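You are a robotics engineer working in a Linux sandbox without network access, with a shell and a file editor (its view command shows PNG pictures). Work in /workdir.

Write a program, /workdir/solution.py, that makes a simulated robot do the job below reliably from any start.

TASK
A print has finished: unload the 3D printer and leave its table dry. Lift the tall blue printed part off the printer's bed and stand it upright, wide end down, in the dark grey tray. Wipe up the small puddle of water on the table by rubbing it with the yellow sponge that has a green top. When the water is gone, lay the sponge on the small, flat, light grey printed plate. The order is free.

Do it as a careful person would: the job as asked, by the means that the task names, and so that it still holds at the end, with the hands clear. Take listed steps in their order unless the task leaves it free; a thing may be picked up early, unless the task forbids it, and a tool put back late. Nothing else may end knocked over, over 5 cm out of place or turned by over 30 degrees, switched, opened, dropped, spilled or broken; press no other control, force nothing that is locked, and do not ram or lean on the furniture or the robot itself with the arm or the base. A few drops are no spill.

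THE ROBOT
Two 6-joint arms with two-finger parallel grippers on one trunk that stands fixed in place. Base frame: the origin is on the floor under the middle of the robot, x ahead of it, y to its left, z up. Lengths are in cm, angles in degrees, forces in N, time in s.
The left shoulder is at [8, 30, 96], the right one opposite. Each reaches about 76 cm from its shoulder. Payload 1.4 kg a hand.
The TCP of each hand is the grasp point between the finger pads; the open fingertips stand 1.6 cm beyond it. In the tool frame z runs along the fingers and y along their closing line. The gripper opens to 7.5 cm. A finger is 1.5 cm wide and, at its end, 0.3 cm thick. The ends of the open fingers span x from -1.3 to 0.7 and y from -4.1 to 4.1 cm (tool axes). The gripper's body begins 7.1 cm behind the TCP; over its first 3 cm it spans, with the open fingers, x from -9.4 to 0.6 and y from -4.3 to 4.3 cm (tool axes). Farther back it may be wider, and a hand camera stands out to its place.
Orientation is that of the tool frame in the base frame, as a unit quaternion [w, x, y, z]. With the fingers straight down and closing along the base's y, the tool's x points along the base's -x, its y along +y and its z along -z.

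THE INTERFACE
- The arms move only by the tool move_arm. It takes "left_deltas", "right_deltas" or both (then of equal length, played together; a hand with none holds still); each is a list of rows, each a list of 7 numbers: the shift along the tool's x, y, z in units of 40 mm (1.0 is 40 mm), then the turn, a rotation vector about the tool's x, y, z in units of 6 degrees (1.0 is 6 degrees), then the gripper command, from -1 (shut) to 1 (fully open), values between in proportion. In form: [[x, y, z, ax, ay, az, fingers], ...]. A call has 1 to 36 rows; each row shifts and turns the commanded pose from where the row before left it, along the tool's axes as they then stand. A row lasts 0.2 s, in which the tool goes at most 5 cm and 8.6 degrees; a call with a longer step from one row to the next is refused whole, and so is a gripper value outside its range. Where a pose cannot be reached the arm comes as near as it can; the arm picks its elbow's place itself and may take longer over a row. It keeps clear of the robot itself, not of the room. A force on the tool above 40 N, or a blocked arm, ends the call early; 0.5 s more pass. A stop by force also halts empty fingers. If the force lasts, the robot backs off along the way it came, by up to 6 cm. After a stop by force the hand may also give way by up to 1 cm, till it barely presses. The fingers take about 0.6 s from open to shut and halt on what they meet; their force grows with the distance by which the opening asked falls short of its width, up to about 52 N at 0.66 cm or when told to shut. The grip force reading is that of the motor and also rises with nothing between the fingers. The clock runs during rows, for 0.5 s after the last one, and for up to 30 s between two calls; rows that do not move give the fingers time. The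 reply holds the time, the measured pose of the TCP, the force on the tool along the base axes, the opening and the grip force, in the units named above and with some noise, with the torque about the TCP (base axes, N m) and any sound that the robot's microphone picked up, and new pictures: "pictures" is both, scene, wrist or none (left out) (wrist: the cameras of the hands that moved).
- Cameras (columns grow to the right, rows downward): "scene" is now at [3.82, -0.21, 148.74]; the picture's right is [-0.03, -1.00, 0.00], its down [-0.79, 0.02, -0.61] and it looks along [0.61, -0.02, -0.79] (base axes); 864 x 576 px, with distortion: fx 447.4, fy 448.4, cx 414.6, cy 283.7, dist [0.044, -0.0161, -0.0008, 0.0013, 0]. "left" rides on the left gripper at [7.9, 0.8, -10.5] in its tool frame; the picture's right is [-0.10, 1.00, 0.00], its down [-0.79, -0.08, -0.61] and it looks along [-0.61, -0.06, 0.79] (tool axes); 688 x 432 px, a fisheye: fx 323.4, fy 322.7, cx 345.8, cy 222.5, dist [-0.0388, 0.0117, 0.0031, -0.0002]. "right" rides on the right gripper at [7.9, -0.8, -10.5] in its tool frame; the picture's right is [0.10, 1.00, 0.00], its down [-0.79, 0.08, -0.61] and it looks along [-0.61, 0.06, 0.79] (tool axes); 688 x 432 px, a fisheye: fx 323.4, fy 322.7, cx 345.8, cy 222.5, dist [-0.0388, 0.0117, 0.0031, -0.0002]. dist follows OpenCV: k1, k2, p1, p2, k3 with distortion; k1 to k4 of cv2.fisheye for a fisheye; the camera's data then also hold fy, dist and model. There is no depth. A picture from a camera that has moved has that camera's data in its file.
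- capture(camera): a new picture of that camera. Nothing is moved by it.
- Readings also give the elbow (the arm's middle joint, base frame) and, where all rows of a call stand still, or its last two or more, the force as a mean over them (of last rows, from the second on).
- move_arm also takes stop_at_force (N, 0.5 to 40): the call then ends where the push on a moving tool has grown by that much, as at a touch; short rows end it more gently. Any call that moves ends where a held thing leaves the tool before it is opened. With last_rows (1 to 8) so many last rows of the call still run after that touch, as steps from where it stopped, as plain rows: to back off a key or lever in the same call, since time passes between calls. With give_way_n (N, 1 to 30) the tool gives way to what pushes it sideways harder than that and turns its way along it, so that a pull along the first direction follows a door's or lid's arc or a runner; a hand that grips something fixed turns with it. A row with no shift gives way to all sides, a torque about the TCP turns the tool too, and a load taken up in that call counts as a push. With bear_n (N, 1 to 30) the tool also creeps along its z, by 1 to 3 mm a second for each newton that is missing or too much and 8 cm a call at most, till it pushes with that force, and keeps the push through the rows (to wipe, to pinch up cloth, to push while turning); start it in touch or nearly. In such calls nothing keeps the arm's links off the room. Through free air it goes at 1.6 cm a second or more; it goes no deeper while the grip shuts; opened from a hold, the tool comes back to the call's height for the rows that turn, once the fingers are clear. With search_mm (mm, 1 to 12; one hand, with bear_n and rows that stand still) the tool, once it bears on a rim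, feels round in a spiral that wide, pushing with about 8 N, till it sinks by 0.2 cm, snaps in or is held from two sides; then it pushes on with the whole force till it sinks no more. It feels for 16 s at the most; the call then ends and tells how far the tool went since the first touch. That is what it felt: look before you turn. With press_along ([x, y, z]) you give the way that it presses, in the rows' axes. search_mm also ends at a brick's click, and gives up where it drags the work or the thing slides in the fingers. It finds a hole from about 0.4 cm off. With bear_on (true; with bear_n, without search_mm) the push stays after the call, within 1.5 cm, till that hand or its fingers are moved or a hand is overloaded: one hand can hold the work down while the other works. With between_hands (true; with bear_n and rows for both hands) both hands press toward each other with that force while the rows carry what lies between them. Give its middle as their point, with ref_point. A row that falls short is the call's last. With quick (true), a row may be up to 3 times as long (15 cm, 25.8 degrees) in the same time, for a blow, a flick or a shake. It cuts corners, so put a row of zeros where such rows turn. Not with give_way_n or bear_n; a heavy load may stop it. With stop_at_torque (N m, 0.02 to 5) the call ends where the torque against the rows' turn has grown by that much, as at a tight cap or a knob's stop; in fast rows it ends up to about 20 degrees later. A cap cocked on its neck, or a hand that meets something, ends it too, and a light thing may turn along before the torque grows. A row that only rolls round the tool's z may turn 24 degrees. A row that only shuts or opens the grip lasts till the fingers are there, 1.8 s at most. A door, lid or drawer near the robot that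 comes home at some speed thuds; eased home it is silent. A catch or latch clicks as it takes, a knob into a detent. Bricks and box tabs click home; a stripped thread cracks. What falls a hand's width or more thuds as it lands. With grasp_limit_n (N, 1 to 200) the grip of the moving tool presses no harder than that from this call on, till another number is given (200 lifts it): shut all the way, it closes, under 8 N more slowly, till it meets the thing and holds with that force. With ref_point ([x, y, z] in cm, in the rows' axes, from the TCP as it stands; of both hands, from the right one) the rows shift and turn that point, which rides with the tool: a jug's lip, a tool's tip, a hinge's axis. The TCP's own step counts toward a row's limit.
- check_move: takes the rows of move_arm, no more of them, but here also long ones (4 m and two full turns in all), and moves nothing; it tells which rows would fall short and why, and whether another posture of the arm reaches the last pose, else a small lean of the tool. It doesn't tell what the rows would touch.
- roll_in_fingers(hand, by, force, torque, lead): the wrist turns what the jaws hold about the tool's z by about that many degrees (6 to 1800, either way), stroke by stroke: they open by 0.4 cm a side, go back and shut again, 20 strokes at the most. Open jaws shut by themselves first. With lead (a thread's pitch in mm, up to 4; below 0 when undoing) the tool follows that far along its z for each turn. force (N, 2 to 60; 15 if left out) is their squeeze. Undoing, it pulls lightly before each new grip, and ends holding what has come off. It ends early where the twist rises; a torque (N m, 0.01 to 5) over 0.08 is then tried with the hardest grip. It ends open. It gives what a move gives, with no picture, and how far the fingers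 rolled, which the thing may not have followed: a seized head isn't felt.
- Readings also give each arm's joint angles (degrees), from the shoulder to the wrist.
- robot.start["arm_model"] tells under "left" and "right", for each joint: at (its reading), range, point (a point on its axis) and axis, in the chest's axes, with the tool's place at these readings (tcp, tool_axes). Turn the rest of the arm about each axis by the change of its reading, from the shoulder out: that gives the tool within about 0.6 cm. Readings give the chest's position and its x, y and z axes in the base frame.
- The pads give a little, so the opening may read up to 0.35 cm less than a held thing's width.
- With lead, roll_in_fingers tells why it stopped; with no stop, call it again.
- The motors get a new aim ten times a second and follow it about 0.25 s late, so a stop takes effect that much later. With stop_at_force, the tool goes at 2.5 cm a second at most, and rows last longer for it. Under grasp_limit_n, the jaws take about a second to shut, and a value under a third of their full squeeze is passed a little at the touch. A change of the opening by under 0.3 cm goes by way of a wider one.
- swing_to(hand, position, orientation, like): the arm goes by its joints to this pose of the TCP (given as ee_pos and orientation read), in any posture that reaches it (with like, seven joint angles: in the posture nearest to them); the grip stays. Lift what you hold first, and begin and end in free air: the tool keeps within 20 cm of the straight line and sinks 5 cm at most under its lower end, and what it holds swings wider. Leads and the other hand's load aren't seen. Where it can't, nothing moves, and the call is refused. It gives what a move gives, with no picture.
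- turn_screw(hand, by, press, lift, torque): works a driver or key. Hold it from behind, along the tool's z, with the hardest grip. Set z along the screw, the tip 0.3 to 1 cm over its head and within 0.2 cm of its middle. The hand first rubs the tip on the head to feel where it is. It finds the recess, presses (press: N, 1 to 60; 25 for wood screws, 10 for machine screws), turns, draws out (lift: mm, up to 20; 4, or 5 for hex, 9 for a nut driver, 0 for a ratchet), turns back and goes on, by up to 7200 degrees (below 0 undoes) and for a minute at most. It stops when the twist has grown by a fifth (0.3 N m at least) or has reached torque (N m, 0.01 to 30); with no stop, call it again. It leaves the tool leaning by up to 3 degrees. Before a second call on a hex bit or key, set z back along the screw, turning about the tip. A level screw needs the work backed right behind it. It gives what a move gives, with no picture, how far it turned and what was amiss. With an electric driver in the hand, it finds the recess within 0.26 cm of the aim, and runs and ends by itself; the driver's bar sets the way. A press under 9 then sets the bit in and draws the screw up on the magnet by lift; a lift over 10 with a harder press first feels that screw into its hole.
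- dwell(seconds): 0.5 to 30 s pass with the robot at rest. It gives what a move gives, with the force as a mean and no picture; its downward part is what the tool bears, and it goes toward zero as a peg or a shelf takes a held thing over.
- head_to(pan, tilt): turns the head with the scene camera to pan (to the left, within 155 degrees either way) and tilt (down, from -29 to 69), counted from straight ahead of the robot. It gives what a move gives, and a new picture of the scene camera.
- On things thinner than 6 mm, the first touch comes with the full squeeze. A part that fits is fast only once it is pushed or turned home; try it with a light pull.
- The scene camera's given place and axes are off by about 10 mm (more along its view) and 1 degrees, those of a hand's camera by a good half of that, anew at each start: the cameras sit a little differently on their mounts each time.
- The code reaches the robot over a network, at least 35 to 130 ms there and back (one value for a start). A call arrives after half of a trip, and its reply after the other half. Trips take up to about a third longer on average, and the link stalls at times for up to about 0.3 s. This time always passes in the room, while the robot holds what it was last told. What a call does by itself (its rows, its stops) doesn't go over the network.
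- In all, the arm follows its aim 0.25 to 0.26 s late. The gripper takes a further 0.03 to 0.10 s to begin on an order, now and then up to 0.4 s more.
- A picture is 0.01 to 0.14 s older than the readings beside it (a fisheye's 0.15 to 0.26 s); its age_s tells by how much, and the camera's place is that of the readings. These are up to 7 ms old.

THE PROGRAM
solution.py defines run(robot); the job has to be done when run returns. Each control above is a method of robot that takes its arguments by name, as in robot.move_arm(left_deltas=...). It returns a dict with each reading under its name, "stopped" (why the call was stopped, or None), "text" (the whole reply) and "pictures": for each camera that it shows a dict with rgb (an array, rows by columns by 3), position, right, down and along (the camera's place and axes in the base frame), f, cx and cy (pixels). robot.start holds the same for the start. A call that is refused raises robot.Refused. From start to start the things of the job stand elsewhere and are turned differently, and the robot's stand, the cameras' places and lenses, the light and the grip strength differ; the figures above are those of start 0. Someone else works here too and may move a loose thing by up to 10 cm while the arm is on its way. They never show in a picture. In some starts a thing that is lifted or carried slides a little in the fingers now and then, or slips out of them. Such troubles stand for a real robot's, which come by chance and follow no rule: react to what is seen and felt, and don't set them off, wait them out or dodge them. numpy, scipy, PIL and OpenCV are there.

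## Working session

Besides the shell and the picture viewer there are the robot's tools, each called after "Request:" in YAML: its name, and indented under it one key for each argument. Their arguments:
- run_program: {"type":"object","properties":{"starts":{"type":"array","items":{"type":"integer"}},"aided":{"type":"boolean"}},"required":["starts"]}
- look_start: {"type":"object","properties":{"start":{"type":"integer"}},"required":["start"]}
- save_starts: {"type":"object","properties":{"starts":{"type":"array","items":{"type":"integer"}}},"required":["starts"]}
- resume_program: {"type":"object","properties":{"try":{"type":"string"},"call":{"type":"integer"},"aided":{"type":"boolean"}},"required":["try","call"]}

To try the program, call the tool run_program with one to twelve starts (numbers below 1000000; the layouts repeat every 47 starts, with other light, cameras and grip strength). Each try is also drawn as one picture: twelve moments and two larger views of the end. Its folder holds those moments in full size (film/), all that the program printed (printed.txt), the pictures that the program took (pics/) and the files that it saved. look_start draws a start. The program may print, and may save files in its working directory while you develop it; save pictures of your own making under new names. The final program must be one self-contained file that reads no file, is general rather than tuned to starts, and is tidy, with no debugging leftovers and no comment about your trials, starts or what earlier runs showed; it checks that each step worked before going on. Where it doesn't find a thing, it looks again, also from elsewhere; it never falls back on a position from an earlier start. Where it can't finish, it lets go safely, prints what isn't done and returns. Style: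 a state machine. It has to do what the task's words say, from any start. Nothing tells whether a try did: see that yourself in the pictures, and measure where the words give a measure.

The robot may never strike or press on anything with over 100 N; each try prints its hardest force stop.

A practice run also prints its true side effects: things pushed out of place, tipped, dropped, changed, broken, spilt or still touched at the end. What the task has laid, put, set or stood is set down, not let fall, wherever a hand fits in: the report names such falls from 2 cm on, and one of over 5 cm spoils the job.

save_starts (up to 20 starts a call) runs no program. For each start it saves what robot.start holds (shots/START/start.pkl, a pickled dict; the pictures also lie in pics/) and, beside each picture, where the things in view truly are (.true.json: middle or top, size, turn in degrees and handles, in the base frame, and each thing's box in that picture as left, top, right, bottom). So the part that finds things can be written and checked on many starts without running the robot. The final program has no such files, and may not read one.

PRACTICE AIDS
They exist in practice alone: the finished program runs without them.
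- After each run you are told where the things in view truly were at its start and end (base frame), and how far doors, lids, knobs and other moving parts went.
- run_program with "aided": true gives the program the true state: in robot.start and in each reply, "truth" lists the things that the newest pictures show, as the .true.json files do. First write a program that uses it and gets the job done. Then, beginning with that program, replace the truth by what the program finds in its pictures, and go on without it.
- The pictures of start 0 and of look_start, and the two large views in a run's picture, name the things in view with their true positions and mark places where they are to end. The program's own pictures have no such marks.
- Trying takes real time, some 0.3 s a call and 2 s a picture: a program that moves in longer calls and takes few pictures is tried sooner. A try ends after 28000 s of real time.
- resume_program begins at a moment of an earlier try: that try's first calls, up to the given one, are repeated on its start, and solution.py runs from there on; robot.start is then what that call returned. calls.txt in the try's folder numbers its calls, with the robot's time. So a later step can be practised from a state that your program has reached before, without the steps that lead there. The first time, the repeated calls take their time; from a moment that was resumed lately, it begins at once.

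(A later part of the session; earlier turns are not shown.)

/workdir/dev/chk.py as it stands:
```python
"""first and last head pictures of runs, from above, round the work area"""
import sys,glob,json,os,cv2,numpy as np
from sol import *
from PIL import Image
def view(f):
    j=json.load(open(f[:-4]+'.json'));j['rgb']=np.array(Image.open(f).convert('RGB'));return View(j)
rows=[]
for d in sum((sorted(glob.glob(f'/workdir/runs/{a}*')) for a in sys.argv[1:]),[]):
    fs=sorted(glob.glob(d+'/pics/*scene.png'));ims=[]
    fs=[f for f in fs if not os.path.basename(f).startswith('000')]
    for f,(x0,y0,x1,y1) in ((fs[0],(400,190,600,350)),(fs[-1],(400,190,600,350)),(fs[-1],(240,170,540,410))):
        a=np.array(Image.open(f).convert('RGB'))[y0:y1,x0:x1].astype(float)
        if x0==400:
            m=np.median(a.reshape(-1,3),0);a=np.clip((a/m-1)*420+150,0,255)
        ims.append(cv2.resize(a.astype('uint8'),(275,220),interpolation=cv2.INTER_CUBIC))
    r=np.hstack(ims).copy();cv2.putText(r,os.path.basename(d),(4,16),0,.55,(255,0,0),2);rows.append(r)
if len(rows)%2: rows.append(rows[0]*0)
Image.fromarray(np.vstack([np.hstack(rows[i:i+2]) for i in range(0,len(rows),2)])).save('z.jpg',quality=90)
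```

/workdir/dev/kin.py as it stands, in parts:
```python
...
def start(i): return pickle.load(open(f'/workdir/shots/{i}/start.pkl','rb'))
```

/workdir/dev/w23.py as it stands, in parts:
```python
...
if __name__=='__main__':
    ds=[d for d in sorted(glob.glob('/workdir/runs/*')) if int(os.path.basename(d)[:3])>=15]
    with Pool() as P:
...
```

```bash
cd /workdir/dev; cp ../solution.py final_v4.py; awk 'length>120{print FNR": "length}' ../solution.py; tail -2 ../solution.py; python3 chk.py 042_; sed -i 's/if int(os.path.basename(d)\[:3\])>=15\]/if os.path.basename(d)[:3] in sys.argv[1:]]/' w23.py; python3 w23.py 041 042
```

```text
def run(robot):
    Job(robot).run()
34
041 3 118:o..... 140:......
041 371162 111:...... 131:o.....
041 399979 129:IIIIII 148:o..... 169:oo....
041 703206 112:...... 134:o.....
042 10112 106:o..... 128:o.....
042 233808 108:.o.... 130:......
042 274681 104:.o.... 124:......
042 487987 112:o..... 136:......
```

View /workdir/dev/z.jpg

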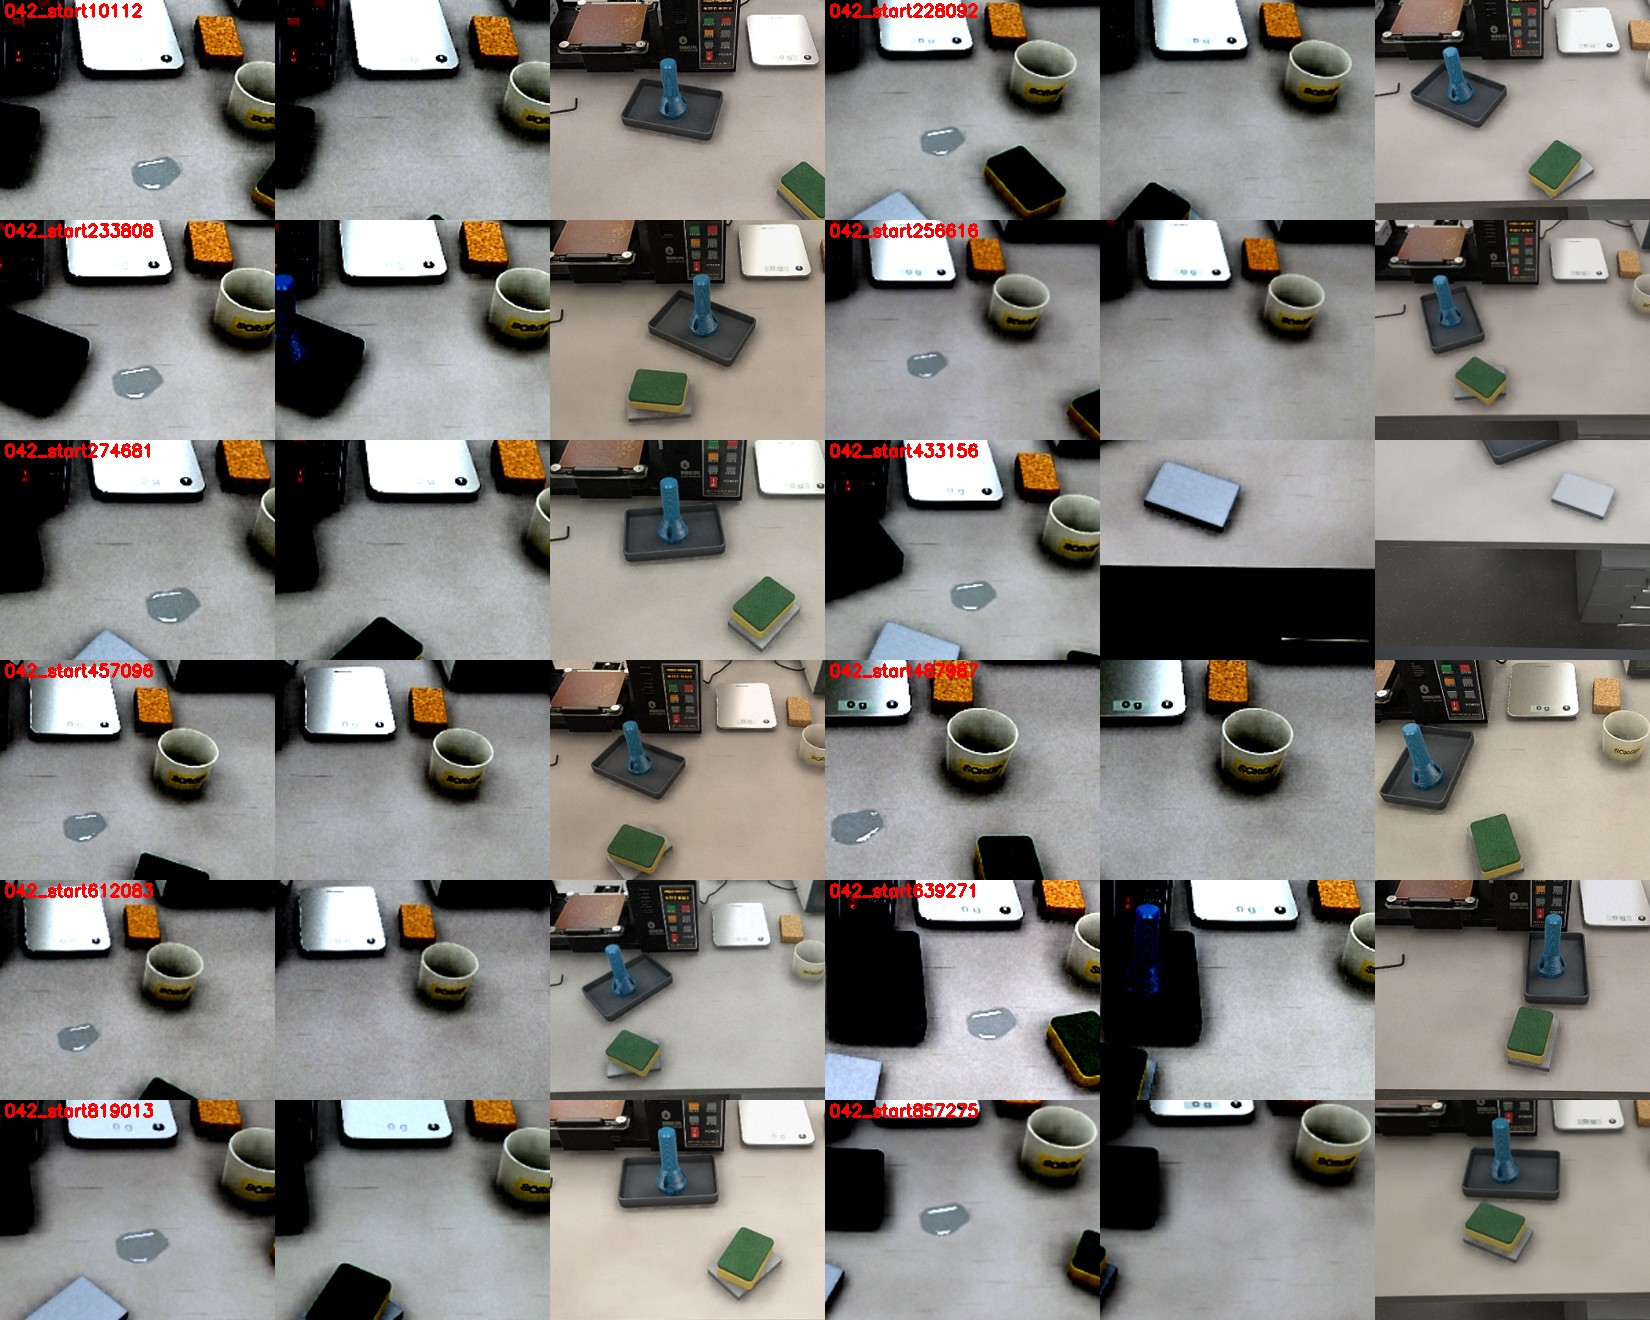

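Request:
run_program:
  starts: [171725,462817,767160,641901,583652,165458,645533,797872,684821,78348,905113,540217]

```text
start 171725: the program ran to its end; ended at 175 s after 107 calls; force stops 0; side effects: none; picture: runs/051_start171725/film.png
truly, at the start (base frame, cm): blue printed part middle [76.0, 33.9, 105.8], turned -90.0 degrees; finished parts tray middle [58.8, 10.7, 91.4], turned -63.0 degrees; sponge middle [51.2, -27.5, 91.6]; grey printed plate middle [39.0, 10.3, 90.7], turned -110.0 degrees; hex key middle [60.0, 44.0, 90.2], turned -78.0 degrees; bed cleaner spray trigger middle [60.5, -56.7, 108.0], turned to -0.0 degrees (shut 0.0, open 20.0); bed cleaner spray middle [62.0, -54.0, 101.2], turned 60.0 degrees; pliers middle [42.2, 69.9, 90.8], turned -90.0 degrees; heat key middle [70.4, 9.3, 103.0], slid to -0.0 (shut 0.0, open 0.3)
truly, at the end (base frame, cm): blue printed part middle [58.0, 13.8, 97.3], turned -134.0 degrees; finished parts tray middle [58.8, 10.7, 91.4], turned -63.0 degrees; sponge middle [39.3, 10.4, 93.0]; grey printed plate middle [39.0, 10.4, 90.7], turned -110.0 degrees; pliers middle [42.2, 69.9, 90.8], turned -90.0 degrees; bed cleaner spray trigger middle [60.5, -56.7, 108.0], turned to -0.0 degrees (shut 0.0, open 20.0); bed cleaner spray middle [62.0, -54.0, 101.2], turned 60.0 degrees; hex key middle [60.0, 44.0, 90.2], turned -78.0 degrees; printed gear middle [60.0, 70.0, 90.8], turned -90.0 degrees
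truly, parts that move: bed cleaner spray trigger turns from 0 (shut) to 20 (open) degrees: -0 at the start, -0 to -0 on the way, -0 at the end; heat key slides from 0 (shut) to 3 (open) mm: -0 at the start, -0 to -0 on the way, -0 at the end; print key slides from 0 (shut) to 3 (open) mm: -0 at the start, -0 to -0 on the way, -0 at the end; bed key slides from 0 (shut) to 3 (open) mm: -0 at the start, -0 to -0 on the way, -0 at the end; printer power switch turns from -14 (shut) to 14 (open) degrees: 14 at the start, 14 to 14 on the way, 14 at the end; print bed slides from 0 (shut) to 170 (open) mm: 170 at the start, 170 to 170 on the way, 170 at the end; head cable chain slides from 0 (shut) to 55 (open) mm: 0 at the start, 0 to 0 on the way, 0 at the end; printer gantry slides from 0 (shut) to 168 (open) mm: 0 at the start, 0 to 0.1 on the way, 0.1 at the end
The job is done.

start 462817: the program ran to its end; ended at 171 s after 112 calls; force stops 0; side effects: none; picture: runs/051_start462817/film.png
truly, at the start (base frame, cm): blue printed part middle [76.0, 23.9, 105.8], turned -90.0 degrees; finished parts tray middle [56.2, 7.5, 91.4], turned 97.0 degrees; sponge middle [51.8, -35.9, 91.6]; grey printed plate middle [33.8, -9.1, 90.7], turned 93.0 degrees; hex key middle [60.0, 34.0, 90.2], turned -78.0 degrees; pliers middle [42.2, 59.9, 90.8], turned -90.0 degrees; printed test cube middle [63.5, 51.0, 91.0], turned 21.0 degrees; scrap tub middle [63.0, -37.0, 93.5], turned -90.0 degrees; bed cleaner spray trigger middle [60.5, -66.7, 108.0], turned to -0.0 degrees (shut 0.0, open 20.0); bed cleaner spray middle [62.0, -64.0, 101.2], turned 60.0 degrees; printed gear middle [60.0, 60.0, 90.8], turned -90.0 degrees
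truly, at the end (base frame, cm): blue printed part middle [56.2, 7.4, 97.3], turned -109.0 degrees; finished parts tray middle [56.2, 7.5, 91.4], turned 97.0 degrees; sponge middle [34.0, -8.8, 93.0]; grey printed plate middle [33.8, -9.1, 90.7], turned 93.0 degrees; pliers middle [42.2, 59.9, 90.8], turned -90.0 degrees; printed gear middle [60.0, 60.0, 90.8], turned -90.0 degrees; bed cleaner spray trigger middle [60.5, -66.7, 108.0], turned to -0.0 degrees (shut 0.0, open 20.0); bed cleaner spray middle [62.0, -64.0, 101.2], turned 60.0 degrees; printed test cube middle [63.5, 51.0, 91.0], turned 21.0 degrees; failed print middle [59.1, 77.2, 91.3], turned -16.0 degrees
truly, parts that move: bed cleaner spray trigger turns from 0 (shut) to 20 (open) degrees: -0 at the start, -0 to -0 on the way, -0 at the end; print bed slides from 0 (shut) to 170 (open) mm: 170 at the start, 170 to 170 on the way, 170 at the end; head cable chain slides from 0 (shut) to 55 (open) mm: 0 at the start, 0 to 0 on the way, 0 at the end; printer gantry slides from 0 (shut) to 168 (open) mm: 0 at the start, 0 to 0.1 on the way, 0.1 at the end; print key slides from 0 (shut) to 3 (open) mm: -0 at the start, -0 to -0 on the way, -0 at the end; heat key slides from 0 (shut) to 3 (open) mm: -0 at the start, -0 to -0 on the way, -0 at the end; bed key slides from 0 (shut) to 3 (open) mm: -0 at the start, -0 to -0 on the way, -0 at the end; bed cable chain slides from 0 (shut) to 85 (open) mm: 85 at the start, 85 to 85 on the way, 85 at the end
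The job is done.

start 767160: the program ran to its end; ended at 203 s after 127 calls; force stops 0; side effects: none; picture: runs/051_start767160/film.png
truly, at the start (base frame, cm): blue printed part middle [81.0, 23.9, 105.8], turned -90.0 degrees; finished parts tray middle [67.1, 2.6, 91.4], turned 89.0 degrees; sponge middle [46.6, -32.9, 91.6]; grey printed plate middle [52.0, -6.6, 90.7], turned 113.0 degrees; hex key middle [65.0, 34.0, 90.2], turned -78.0 degrees; pliers middle [47.2, 59.9, 90.8], turned -90.0 degrees; scrap tub middle [68.0, -37.0, 93.5], turned -90.0 degrees; printed test cube middle [68.5, 51.0, 91.0], turned 21.0 degrees
truly, at the end (base frame, cm): blue printed part middle [65.9, 2.9, 97.3], turned -97.0 degrees; finished parts tray middle [67.1, 2.6, 91.4], turned 89.0 degrees; sponge middle [51.8, -6.6, 93.0]; grey printed plate middle [52.0, -6.6, 90.7], turned 113.0 degrees; pliers middle [47.2, 59.9, 90.8], turned -90.0 degrees
truly, parts that move: print bed slides from 0 (shut) to 170 (open) mm: 170 at the start, 170 to 170 on the way, 170 at the end; head cable chain slides from 0 (shut) to 55 (open) mm: 0 at the start, 0 to 0 on the way, 0 at the end; print key slides from 0 (shut) to 3 (open) mm: -0 at the start, -0 to -0 on the way, -0 at the end; heat key slides from 0 (shut) to 3 (open) mm: -0 at the start, -0 to -0 on the way, -0 at the end; bed key slides from 0 (shut) to 3 (open) mm: -0 at the start, -0 to -0 on the way, -0 at the end; printer gantry slides from 0 (shut) to 168 (open) mm: 0 at the start, 0 to 0.1 on the way, 0.1 at the end; printer power switch turns from -14 (shut) to 14 (open) degrees: 14 at the start, 14 to 14 on the way, 14 at the end; stop key slides from 0 (shut) to 3 (open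) mm: -0 at the start, -0 to -0 on the way, -0 at the end
The job is done.

start 641901: the program ran to its end; ended at 176 s after 115 calls; force stops 0; side effects: none; picture: runs/051_start641901/film.png
truly, at the start (base frame, cm): blue printed part middle [76.0, 18.9, 105.8], turned -90.0 degrees; finished parts tray middle [56.4, 6.4, 91.4], turned 129.0 degrees; sponge middle [42.8, -51.1, 91.6]; grey printed plate middle [35.7, -14.7, 90.7], turned -144.0 degrees; pliers middle [42.2, 54.9, 90.8], turned -90.0 degrees; hex key middle [60.0, 29.0, 90.2], turned -78.0 degrees; printed test cube middle [63.5, 46.0, 91.0], turned 21.0 degrees; scrap tub middle [63.0, -42.0, 93.5], turned -90.0 degrees; printed gear middle [60.0, 55.0, 90.8], turned -90.0 degrees
truly, at the end (base frame, cm): blue printed part middle [54.4, 9.1, 97.3], turned -130.0 degrees; finished parts tray middle [56.4, 6.4, 91.4], turned 129.0 degrees; sponge middle [36.2, -14.1, 93.0]; grey printed plate middle [35.9, -14.6, 90.7], turned -144.0 degrees; pliers middle [42.2, 54.9, 90.8], turned -90.0 degrees; printed gear middle [60.0, 55.0, 90.8], turned -90.0 degrees; bed cleaner spray trigger middle [60.5, -71.7, 108.0], turned to -0.0 degrees (shut 0.0, open 20.0); bed cleaner spray middle [62.0, -69.0, 101.2], turned 60.0 degrees; failed print middle [59.1, 72.2, 91.3], turned -16.0 degrees; scrap tub middle [63.0, -42.0, 93.5], turned -90.0 degrees
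truly, parts that move: bed cleaner spray trigger turns from 0 (shut) to 20 (open) degrees: -0 at the start, -0 to -0 on the way, -0 at the end; head cable chain slides from 0 (shut) to 55 (open) mm: 0 at the start, 0 to 0 on the way, 0 at the end; print bed slides from 0 (shut) to 170 (open) mm: 170 at the start, 170 to 170 on the way, 170 at the end; print key slides from 0 (shut) to 3 (open) mm: -0 at the start, -0 to -0 on the way, -0 at the end; printer gantry slides from 0 (shut) to 168 (open) mm: 0 at the start, 0 to 0.1 on the way, 0.1 at the end; heat key slides from 0 (shut) to 3 (open) mm: -0 at the start, -0 to -0 on the way, -0 at the end; bed key slides from 0 (shut) to 3 (open) mm: -0 at the start, -0 to -0 on the way, -0 at the end; printer power switch turns from -14 (shut) to 14 (open) degrees: 14 at the start, 14 to 14 on the way, 14 at the end
The job is done.

start 583652: the program ran to its end; ended at 189 s after 116 calls; force stops 0; side effects: none; picture: runs/051_start583652/film.png
truly, at the start (base frame, cm): blue printed part middle [81.0, 28.9, 105.8], turned -90.0 degrees; finished parts tray middle [65.7, 7.6, 91.4], turned 96.0 degrees; sponge middle [53.0, -31.7, 91.6]; grey printed plate middle [43.9, -2.3, 90.7], turned 82.0 degrees; hex key middle [65.0, 39.0, 90.2], turned -78.0 degrees; scrap tub middle [68.0, -32.0, 93.5], turned -90.0 degrees; pliers middle [47.2, 64.9, 90.8], turned -90.0 degrees
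truly, at the end (base frame, cm): blue printed part middle [65.3, 7.7, 97.3], turned -107.0 degrees; finished parts tray middle [65.7, 7.6, 91.4], turned 96.0 degrees; sponge middle [44.1, -2.4, 93.0]; grey printed plate middle [43.9, -2.3, 90.7], turned 82.0 degrees; pliers middle [47.2, 64.9, 90.8], turned -90.0 degrees; bed cleaner spray trigger middle [65.5, -61.7, 108.0], turned to -0.0 degrees (shut 0.0, open 20.0)
truly, parts that move: bed cleaner spray trigger turns from 0 (shut) to 20 (open) degrees: -0 at the start, -0 to -0 on the way, -0 at the end; print bed slides from 0 (shut) to 170 (open) mm: 170 at the start, 170 to 170 on the way, 170 at the end; head cable chain slides from 0 (shut) to 55 (open) mm: 0 at the start, 0 to 0 on the way, 0 at the end; print key slides from 0 (shut) to 3 (open) mm: -0 at the start, -0 to -0 on the way, -0 at the end; heat key slides from 0 (shut) to 3 (open) mm: -0 at the start, -0 to -0 on the way, -0 at the end; bed key slides from 0 (shut) to 3 (open) mm: -0 at the start, -0 to -0 on the way, -0 at the end; printer gantry slides from 0 (shut) to 168 (open) mm: 0 at the start, 0 to 0.1 on the way, 0.1 at the end; printer power switch turns from -14 (shut) to 14 (open) degrees: 14 at the start, 14 to 14 on the way, 14 at the end
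The job is done.

start 165458: the program ran to its end; ended at 194 s after 118 calls; force stops 0; side effects: none; picture: runs/051_start165458/film.png
truly, at the start (base frame, cm): blue printed part middle [81.0, 18.9, 105.8], turned -90.0 degrees; finished parts tray middle [63.1, -10.6, 91.4], turned -169.0 degrees; sponge middle [39.6, -45.2, 91.6]; grey printed plate middle [43.0, -22.4, 90.7], turned 102.0 degrees; pliers middle [47.2, 54.9, 90.8], turned -90.0 degrees; hex key middle [65.0, 29.0, 90.2], turned -78.0 degrees; scrap tub middle [68.0, -42.0, 93.5], turned -90.0 degrees; printed test cube middle [68.5, 46.0, 91.0], turned 21.0 degrees; printed gear middle [65.0, 55.0, 90.8], turned -90.0 degrees
truly, at the end (base frame, cm): blue printed part middle [61.6, -9.8, 97.3], turned -151.0 degrees; finished parts tray middle [63.1, -10.6, 91.4], turned -169.0 degrees; sponge middle [43.4, -21.8, 93.0]; grey printed plate middle [43.0, -22.4, 90.7], turned 102.0 degrees; pliers middle [47.2, 54.9, 90.8], turned -90.0 degrees
truly, parts that move: print bed slides from 0 (shut) to 170 (open) mm: 170 at the start, 170 to 170 on the way, 170 at the end; head cable chain slides from 0 (shut) to 55 (open) mm: 0 at the start, 0 to 0 on the way, 0 at the end; printer gantry slides from 0 (shut) to 168 (open) mm: 0 at the start, 0 to 0.1 on the way, 0.1 at the end; print key slides from 0 (shut) to 3 (open) mm: -0 at the start, -0 to -0 on the way, -0 at the end; heat key slides from 0 (shut) to 3 (open) mm: -0 at the start, -0 to -0 on the way, -0 at the end; bed key slides from 0 (shut) to 3 (open) mm: -0 at the start, -0 to -0 on the way, -0 at the end; bed cable chain slides from 0 (shut) to 85 (open) mm: 85 at the start, 85 to 85 on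 the way, 85 at the end; printer power switch turns from -14 (shut) to 14 (open) degrees: 14 at the start, 14 to 14 on the way, 14 at the end
The job is done.

start 645533: the program ran to its end; ended at 185 s after 113 calls; force stops 0; side effects: none; picture: runs/051_start645533/film.png
truly, at the start (base frame, cm): blue printed part middle [76.0, 33.9, 105.8], turned -90.0 degrees; finished parts tray middle [60.5, 26.5, 91.4], turned 76.0 degrees; sponge middle [51.9, -29.7, 91.6]; grey printed plate middle [38.2, 6.1, 90.7], turned 114.0 degrees; hex key middle [60.0, 44.0, 90.2], turned -78.0 degrees; bed cleaner spray trigger middle [60.5, -56.7, 108.0], turned to -0.0 degrees (shut 0.0, open 20.0); bed cleaner spray middle [62.0, -54.0, 101.2], turned 60.0 degrees; scrap tub middle [63.0, -27.0, 93.5], turned -90.0 degrees; pliers middle [42.2, 69.9, 90.8], turned -90.0 degrees; heat key middle [70.4, 9.3, 103.0], slid to -0.0 (shut 0.0, open 0.3); print key middle [70.4, 9.3, 106.1], slid to -0.0 (shut 0.0, open 0.3); bed key middle [70.4, 9.3, 99.9], slid to -0.0 (shut 0.0, open 0.3)
truly, at the end (base frame, cm): blue printed part middle [60.7, 27.0, 97.3], turned -106.0 degrees; finished parts tray middle [60.5, 26.5, 91.4], turned 76.0 degrees; sponge middle [37.8, 6.4, 93.0]; grey printed plate middle [38.2, 6.1, 90.7], turned 114.0 degrees; pliers middle [42.2, 69.9, 90.8], turned -90.0 degrees; bed cleaner spray trigger middle [60.5, -56.7, 108.0], turned to -0.0 degrees (shut 0.0, open 20.0); bed cleaner spray middle [62.0, -54.0, 101.2], turned 60.0 degrees; hex key middle [60.0, 44.0, 90.2], turned -78.0 degrees; printed gear middle [60.0, 70.0, 90.8], turned -90.0 degrees; printed test cube middle [63.5, 61.0, 91.0], turned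 21.0 degrees
truly, parts that move: bed cleaner spray trigger turns from 0 (shut) to 20 (open) degrees: -0 at the start, -0 to -0 on the way, -0 at the end; heat key slides from 0 (shut) to 3 (open) mm: -0 at the start, -0 to -0 on the way, -0 at the end; print key slides from 0 (shut) to 3 (open) mm: -0 at the start, -0 to -0 on the way, -0 at the end; bed key slides from 0 (shut) to 3 (open) mm: -0 at the start, -0 to -0 on the way, -0 at the end; printer power switch turns from -14 (shut) to 14 (open) degrees: 14 at the start, 14 to 14 on the way, 14 at the end; print bed slides from 0 (shut) to 170 (open) mm: 170 at the start, 170 to 170 on the way, 170 at the end; head cable chain slides from 0 (shut) to 55 (open) mm: 0 at the start, 0 to 0 on the way, 0 at the end; stop key slides from 0 (shut) to 3 (open) mm: -0 at the start, -0 to -0 on the way, -0 at the end
The job is done.

start 797872: the program ran to its end; ended at 169 s after 107 calls; force stops 0; side effects: none; picture: runs/051_start797872/film.png
truly, at the start (base frame, cm): blue printed part middle [76.0, 33.9, 105.8], turned -90.0 degrees; finished parts tray middle [57.8, 9.9, 91.4], turned 7.0 degrees; sponge middle [41.1, -19.2, 91.6]; grey printed plate middle [36.7, -6.5, 90.7], turned 63.0 degrees; hex key middle [60.0, 44.0, 90.2], turned -78.0 degrees; bed cleaner spray trigger middle [60.5, -56.7, 108.0], turned to -0.0 degrees (shut 0.0, open 20.0); bed cleaner spray middle [62.0, -54.0, 101.2], turned 60.0 degrees; pliers middle [42.2, 69.9, 90.8], turned -90.0 degrees; heat key middle [70.4, 9.3, 103.0], slid to -0.0 (shut 0.0, open 0.3); print key middle [70.4, 9.3, 106.1], slid to -0.0 (shut 0.0, open 0.3); bed key middle [70.4, 9.3, 99.9], slid to -0.0 (shut 0.0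, open 0.3)
truly, at the end (base frame, cm): blue printed part middle [57.6, 9.7, 97.3], turned -143.0 degrees; finished parts tray middle [57.8, 9.9, 91.4], turned 7.0 degrees; sponge middle [37.4, -6.3, 93.0]; grey printed plate middle [36.9, -6.3, 90.7], turned 63.0 degrees; pliers middle [42.2, 69.9, 90.8], turned -90.0 degrees; bed cleaner spray trigger middle [60.5, -56.7, 108.0], turned to -0.0 degrees (shut 0.0, open 20.0); bed cleaner spray middle [62.0, -54.0, 101.2], turned 60.0 degrees; hex key middle [60.0, 44.0, 90.2], turned -78.0 degrees; printed gear middle [60.0, 70.0, 90.8], turned -90.0 degrees
truly, parts that move: bed cleaner spray trigger turns from 0 (shut) to 20 (open) degrees: -0 at the start, -0 to -0 on the way, -0 at the end; heat key slides from 0 (shut) to 3 (open) mm: -0 at the start, -0 to -0 on the way, -0 at the end; print key slides from 0 (shut) to 3 (open) mm: -0 at the start, -0 to -0 on the way, -0 at the end; bed key slides from 0 (shut) to 3 (open) mm: -0 at the start, -0 to -0 on the way, -0 at the end; printer power switch turns from -14 (shut) to 14 (open) degrees: 14 at the start, 14 to 14 on the way, 14 at the end; print bed slides from 0 (shut) to 170 (open) mm: 170 at the start, 170 to 170 on the way, 170 at the end; head cable chain slides from 0 (shut) to 55 (open) mm: 0 at the start, 0 to 0 on the way, 0 at the end; stop key slides from 0 (shut) to 3 (open) mm: -0 at the start, -0 to -0 on the way, -0 at the end
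The job is done.

start 684821: the program ran to its end; ended at 178 s after 104 calls; force stops 0; side effects: none; picture: runs/051_start684821/film.png
truly, at the start (base frame, cm): blue printed part middle [76.0, 23.9, 105.8], turned -90.0 degrees; finished parts tray middle [61.1, 1.3, 91.4], turned 83.0 degrees; sponge middle [40.0, -43.9, 91.6]; grey printed plate middle [43.7, -2.7, 90.7], turned -78.0 degrees; hex key middle [60.0, 34.0, 90.2], turned -78.0 degrees; pliers middle [42.2, 59.9, 90.8], turned -90.0 degrees; printed test cube middle [63.5, 51.0, 91.0], turned 21.0 degrees; scrap tub middle [63.0, -37.0, 93.5], turned -90.0 degrees; bed cleaner spray trigger middle [60.5, -66.7, 108.0], turned to -0.0 degrees (shut 0.0, open 20.0); bed cleaner spray middle [62.0, -64.0, 101.2], turned 60.0 degrees; printed gear middle [60.0, 60.0, 90.8], turned -90.0 degrees
truly, at the end (base frame, cm): blue printed part middle [61.3, 1.3, 97.3], turned -119.0 degrees; finished parts tray middle [61.1, 1.3, 91.4], turned 83.0 degrees; sponge middle [44.3, -2.2, 93.0]; grey printed plate middle [43.7, -2.7, 90.7], turned -78.0 degrees; pliers middle [42.2, 59.9, 90.8], turned -90.0 degrees; printed gear middle [60.0, 60.0, 90.8], turned -90.0 degrees; bed cleaner spray trigger middle [60.5, -66.7, 108.0], turned to -0.0 degrees (shut 0.0, open 20.0); bed cleaner spray middle [62.0, -64.0, 101.2], turned 60.0 degrees; printed test cube middle [63.5, 51.0, 91.0], turned 21.0 degrees
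truly, parts that move: bed cleaner spray trigger turns from 0 (shut) to 20 (open) degrees: -0 at the start, -0 to -0 on the way, -0 at the end; print bed slides from 0 (shut) to 170 (open) mm: 170 at the start, 170 to 170 on the way, 170 at the end; print key slides from 0 (shut) to 3 (open) mm: -0 at the start, -0 to -0 on the way, -0 at the end; head cable chain slides from 0 (shut) to 55 (open) mm: 0 at the start, 0 to 0 on the way, 0 at the end; heat key slides from 0 (shut) to 3 (open) mm: -0 at the start, -0 to -0 on the way, -0 at the end; bed key slides from 0 (shut) to 3 (open) mm: -0 at the start, -0 to -0 on the way, -0 at the end; printer power switch turns from -14 (shut) to 14 (open) degrees: 14 at the start, 14 to 14 on the way, 14 at the end; stop key slides from 0 (shut) to 3 (open) mm: -0 at the start, -0 to -0 on the way, -0 at the end
The job is done.

start 78348: the program ran to its end; ended at 169 s after 109 calls; force stops 0; side effects: none; picture: runs/051_start78348/film.png
truly, at the start (base frame, cm): blue printed part middle [76.0, 33.9, 105.8], turned -90.0 degrees; finished parts tray middle [58.3, 14.6, 91.4], turned -174.0 degrees; sponge middle [50.5, -36.7, 91.6]; grey printed plate middle [39.4, 3.8, 90.7], turned -178.0 degrees; hex key middle [60.0, 44.0, 90.2], turned -78.0 degrees; bed cleaner spray trigger middle [60.5, -56.7, 108.0], turned to -0.0 degrees (shut 0.0, open 20.0); bed cleaner spray middle [62.0, -54.0, 101.2], turned 60.0 degrees; pliers middle [42.2, 69.9, 90.8], turned -90.0 degrees; heat key middle [70.4, 9.3, 103.0], slid to -0.0 (shut 0.0, open 0.3)
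truly, at the end (base frame, cm): blue printed part middle [55.6, 14.5, 97.3], turned -110.0 degrees; finished parts tray middle [58.3, 14.6, 91.4], turned -174.0 degrees; sponge middle [39.6, 3.9, 93.0]; grey printed plate middle [39.4, 3.8, 90.7], turned -178.0 degrees; pliers middle [42.2, 69.9, 90.8], turned -90.0 degrees; bed cleaner spray trigger middle [60.5, -56.7, 108.0], turned to -0.0 degrees (shut 0.0, open 20.0); bed cleaner spray middle [62.0, -54.0, 101.2], turned 60.0 degrees; hex key middle [60.0, 44.0, 90.2], turned -78.0 degrees; printed gear middle [60.0, 70.0, 90.8], turned -90.0 degrees
truly, parts that move: bed cleaner spray trigger turns from 0 (shut) to 20 (open) degrees: -0 at the start, -0 to -0 on the way, -0 at the end; heat key slides from 0 (shut) to 3 (open) mm: -0 at the start, -0 to -0 on the way, -0 at the end; print key slides from 0 (shut) to 3 (open) mm: -0 at the start, -0 to -0 on the way, -0 at the end; bed key slides from 0 (shut) to 3 (open) mm: -0 at the start, -0 to -0 on the way, -0 at the end; printer power switch turns from -14 (shut) to 14 (open) degrees: 14 at the start, 14 to 14 on the way, 14 at the end; print bed slides from 0 (shut) to 170 (open) mm: 170 at the start, 170 to 170 on the way, 170 at the end; head cable chain slides from 0 (shut) to 55 (open) mm: 0 at the start, 0 to 0 on the way, 0 at the end; stop key slides from 0 (shut) to 3 (open) mm: -0 at the start, -0 to -0 on the way, -0 at the end
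The job is done.

start 905113: the program ran to its end; ended at 173 s after 108 calls; force stops 0; side effects: none; picture: runs/051_start905113/film.png
truly, at the start (base frame, cm): blue printed part middle [76.0, 33.9, 105.8], turned -90.0 degrees; finished parts tray middle [58.8, 10.7, 91.4], turned -63.0 degrees; sponge middle [51.2, -27.5, 91.6]; grey printed plate middle [39.0, 10.3, 90.7], turned -110.0 degrees; hex key middle [60.0, 44.0, 90.2], turned -78.0 degrees; bed cleaner spray trigger middle [60.5, -56.7, 108.0], turned to -0.0 degrees (shut 0.0, open 20.0); bed cleaner spray middle [62.0, -54.0, 101.2], turned 60.0 degrees; pliers middle [42.2, 69.9, 90.8], turned -90.0 degrees; heat key middle [70.4, 9.3, 103.0], slid to -0.0 (shut 0.0, open 0.3); print key middle [70.4, 9.3, 106.1], slid to -0.0 (shut 0.0, open 0.3); bed key middle [70.4, 9.3, 99.9], slid to -0.0 (shut 0.0, open 0.3)
truly, at the end (base frame, cm): blue printed part middle [57.6, 13.2, 97.3], turned -142.0 degrees; finished parts tray middle [58.8, 10.7, 91.4], turned -63.0 degrees; sponge middle [39.4, 10.8, 93.0]; grey printed plate middle [39.1, 10.4, 90.7], turned -110.0 degrees; pliers middle [42.2, 69.9, 90.8], turned -90.0 degrees; bed cleaner spray trigger middle [60.5, -56.7, 108.0], turned to -0.0 degrees (shut 0.0, open 20.0); bed cleaner spray middle [62.0, -54.0, 101.2], turned 60.0 degrees; hex key middle [60.0, 44.0, 90.2], turned -78.0 degrees; printed gear middle [60.0, 70.0, 90.8], turned -90.0 degrees; printed test cube middle [63.5, 61.0, 91.0], turned 21.0 degrees
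truly, parts that move: bed cleaner spray trigger turns from 0 (shut) to 20 (open) degrees: -0 at the start, -0 to -0 on the way, -0 at the end; heat key slides from 0 (shut) to 3 (open) mm: -0 at the start, -0 to -0 on the way, -0 at the end; print key slides from 0 (shut) to 3 (open) mm: -0 at the start, -0 to -0 on the way, -0 at the end; bed key slides from 0 (shut) to 3 (open) mm: -0 at the start, -0 to -0 on the way, -0 at the end; printer power switch turns from -14 (shut) to 14 (open) degrees: 14 at the start, 14 to 14 on the way, 14 at the end; print bed slides from 0 (shut) to 170 (open) mm: 170 at the start, 170 to 170 on the way, 170 at the end; head cable chain slides from 0 (shut) to 55 (open) mm: 0 at the start, 0 to 0 on the way, 0 at the end; printer gantry slides from 0 (shut) to 168 (open) mm: 0 at the start, 0 to 0.1 on the way, 0.1 at the end
The job is done.

start 540217: the program ran to its end; ended at 166 s after 103 calls; force stops 0; side effects: none; picture: runs/051_start540217/film.png
truly, at the start (base frame, cm): blue printed part middle [76.0, 33.9, 105.8], turned -90.0 degrees; finished parts tray middle [58.3, 14.6, 91.4], turned -174.0 degrees; sponge middle [50.5, -36.7, 91.6]; grey printed plate middle [39.4, 3.8, 90.7], turned -178.0 degrees; hex key middle [60.0, 44.0, 90.2], turned -78.0 degrees; bed cleaner spray trigger middle [60.5, -56.7, 108.0], turned to -0.0 degrees (shut 0.0, open 20.0); bed cleaner spray middle [62.0, -54.0, 101.2], turned 60.0 degrees; pliers middle [42.2, 69.9, 90.8], turned -90.0 degrees
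truly, at the end (base frame, cm): blue printed part middle [58.6, 14.4, 97.3], turned -140.0 degrees; finished parts tray middle [58.3, 14.6, 91.4], turned -174.0 degrees; sponge middle [39.7, 3.7, 93.0]; grey printed plate middle [39.4, 3.8, 90.7], turned -178.0 degrees; pliers middle [42.2, 69.9, 90.8], turned -90.0 degrees; bed cleaner spray trigger middle [60.5, -56.7, 108.0], turned to -0.0 degrees (shut 0.0, open 20.0); bed cleaner spray middle [62.0, -54.0, 101.2], turned 60.0 degrees; hex key middle [60.0, 44.0, 90.2], turned -78.0 degrees; printed gear middle [60.0, 70.0, 90.8], turned -90.0 degrees
truly, parts that move: bed cleaner spray trigger turns from 0 (shut) to 20 (open) degrees: -0 at the start, -0 to -0 on the way, -0 at the end; heat key slides from 0 (shut) to 3 (open) mm: -0 at the start, -0 to -0 on the way, -0 at the end; print key slides from 0 (shut) to 3 (open) mm: -0 at the start, -0 to -0 on the way, -0 at the end; bed key slides from 0 (shut) to 3 (open) mm: -0 at the start, -0 to -0 on the way, -0 at the end; printer power switch turns from -14 (shut) to 14 (open) degrees: 14 at the start, 14 to 14 on the way, 14 at the end; print bed slides from 0 (shut) to 170 (open) mm: 170 at the start, 170 to 170 on the way, 170 at the end; head cable chain slides from 0 (shut) to 55 (open) mm: 0 at the start, 0 to 0 on the way, 0 at the end; stop key slides from 0 (shut) to 3 (open) mm: -0 at the start, -0 to -0 on the way, -0 at the end
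The job is done.
```

```bash
cd /workdir/dev; python3 chk.py 051_; python3 w23.py 051; for d in ../runs/051_*; do echo $(basename $d) "$(cat $d/printed.txt | tr '\n' ' ')" left=$(ls $d/pics/*left.png | wc -l) right=$(ls $d/pics/*right.png | wc -l) scene=$(ls $d/pics/*scene.png | wc -l); done; cmp ../solution.py ../runs/051_start78348/solution.py && echo same
```

```text
24
051 165458 118:oo.... 142:......
051 462817 109:o..... 135:......
051 540217 103:...... 126:o.....
051 641901 113:oo.... 138:......
051 684821 103:...... 127:oo....
051 797872 106:ooo... 130:o.....
051_start165458 The job is done.  left=11 right=11 scene=8
051_start171725 The job is done.  left=11 right=11 scene=8
051_start462817 The job is done.  left=11 right=11 scene=8
051_start540217 The job is done.  left=11 right=11 scene=8
051_start583652 The job is done.  left=11 right=11 scene=8
051_start641901 The job is done.  left=12 right=12 scene=8
051_start645533 The job is done.  left=11 right=11 scene=8
051_start684821 The job is done.  left=11 right=11 scene=8
051_start767160 The job is done.  left=11 right=11 scene=8
051_start78348 The job is done.  left=11 right=11 scene=8
051_start797872 The job is done.  left=11 right=11 scene=8
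051_start905113 The job is done.  left=11 right=11 scene=8
same
```

View /workdir/dev/z.jpg

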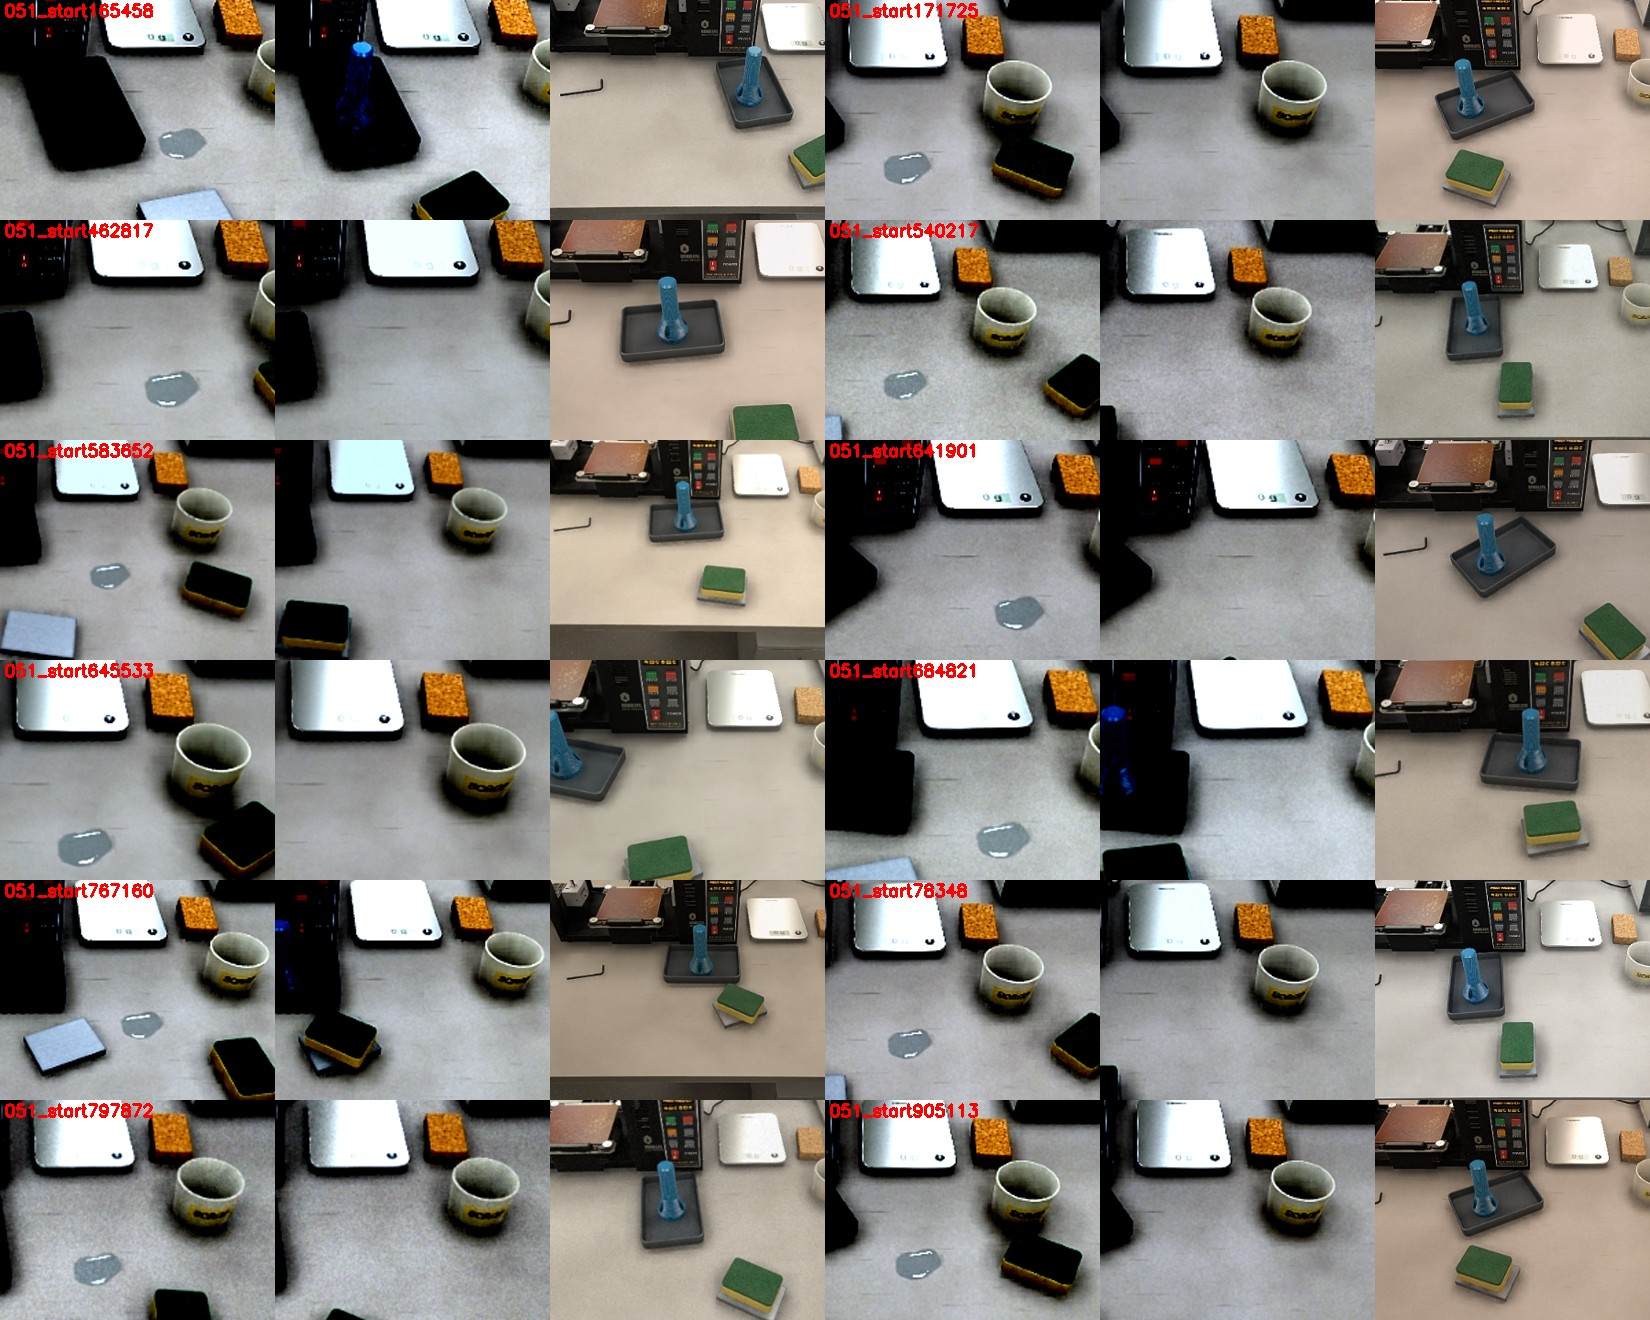

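```bash
cd /workdir; python3 - <<'EOF'
import glob,random,re
used={int(re.search(r'start(\d+)',d).group(1)) for d in glob.glob('runs/*start*')}|{int(d.split('/')[1]) for d in glob.glob('shots/*')}
recent={int(re.search(r'start(\d+)',d).group(1))%47 for d in glob.glob('runs/04[12]*')+glob.glob('runs/051*')}
left=[k for k in range(47) if k not in recent and k!=11]
random.seed(5);random.shuffle(left)
nums=[47*random.randrange(2000,21000)+k for k in left[:10]]
print(len(left),nums,[n in used for n in nums])
EOF
```

```text
21 [114208, 427762, 722614, 524467, 374431, 693790, 339780, 204798, 307725, 779082] [False, False, False, False, False, False, False, False, False, False]
```

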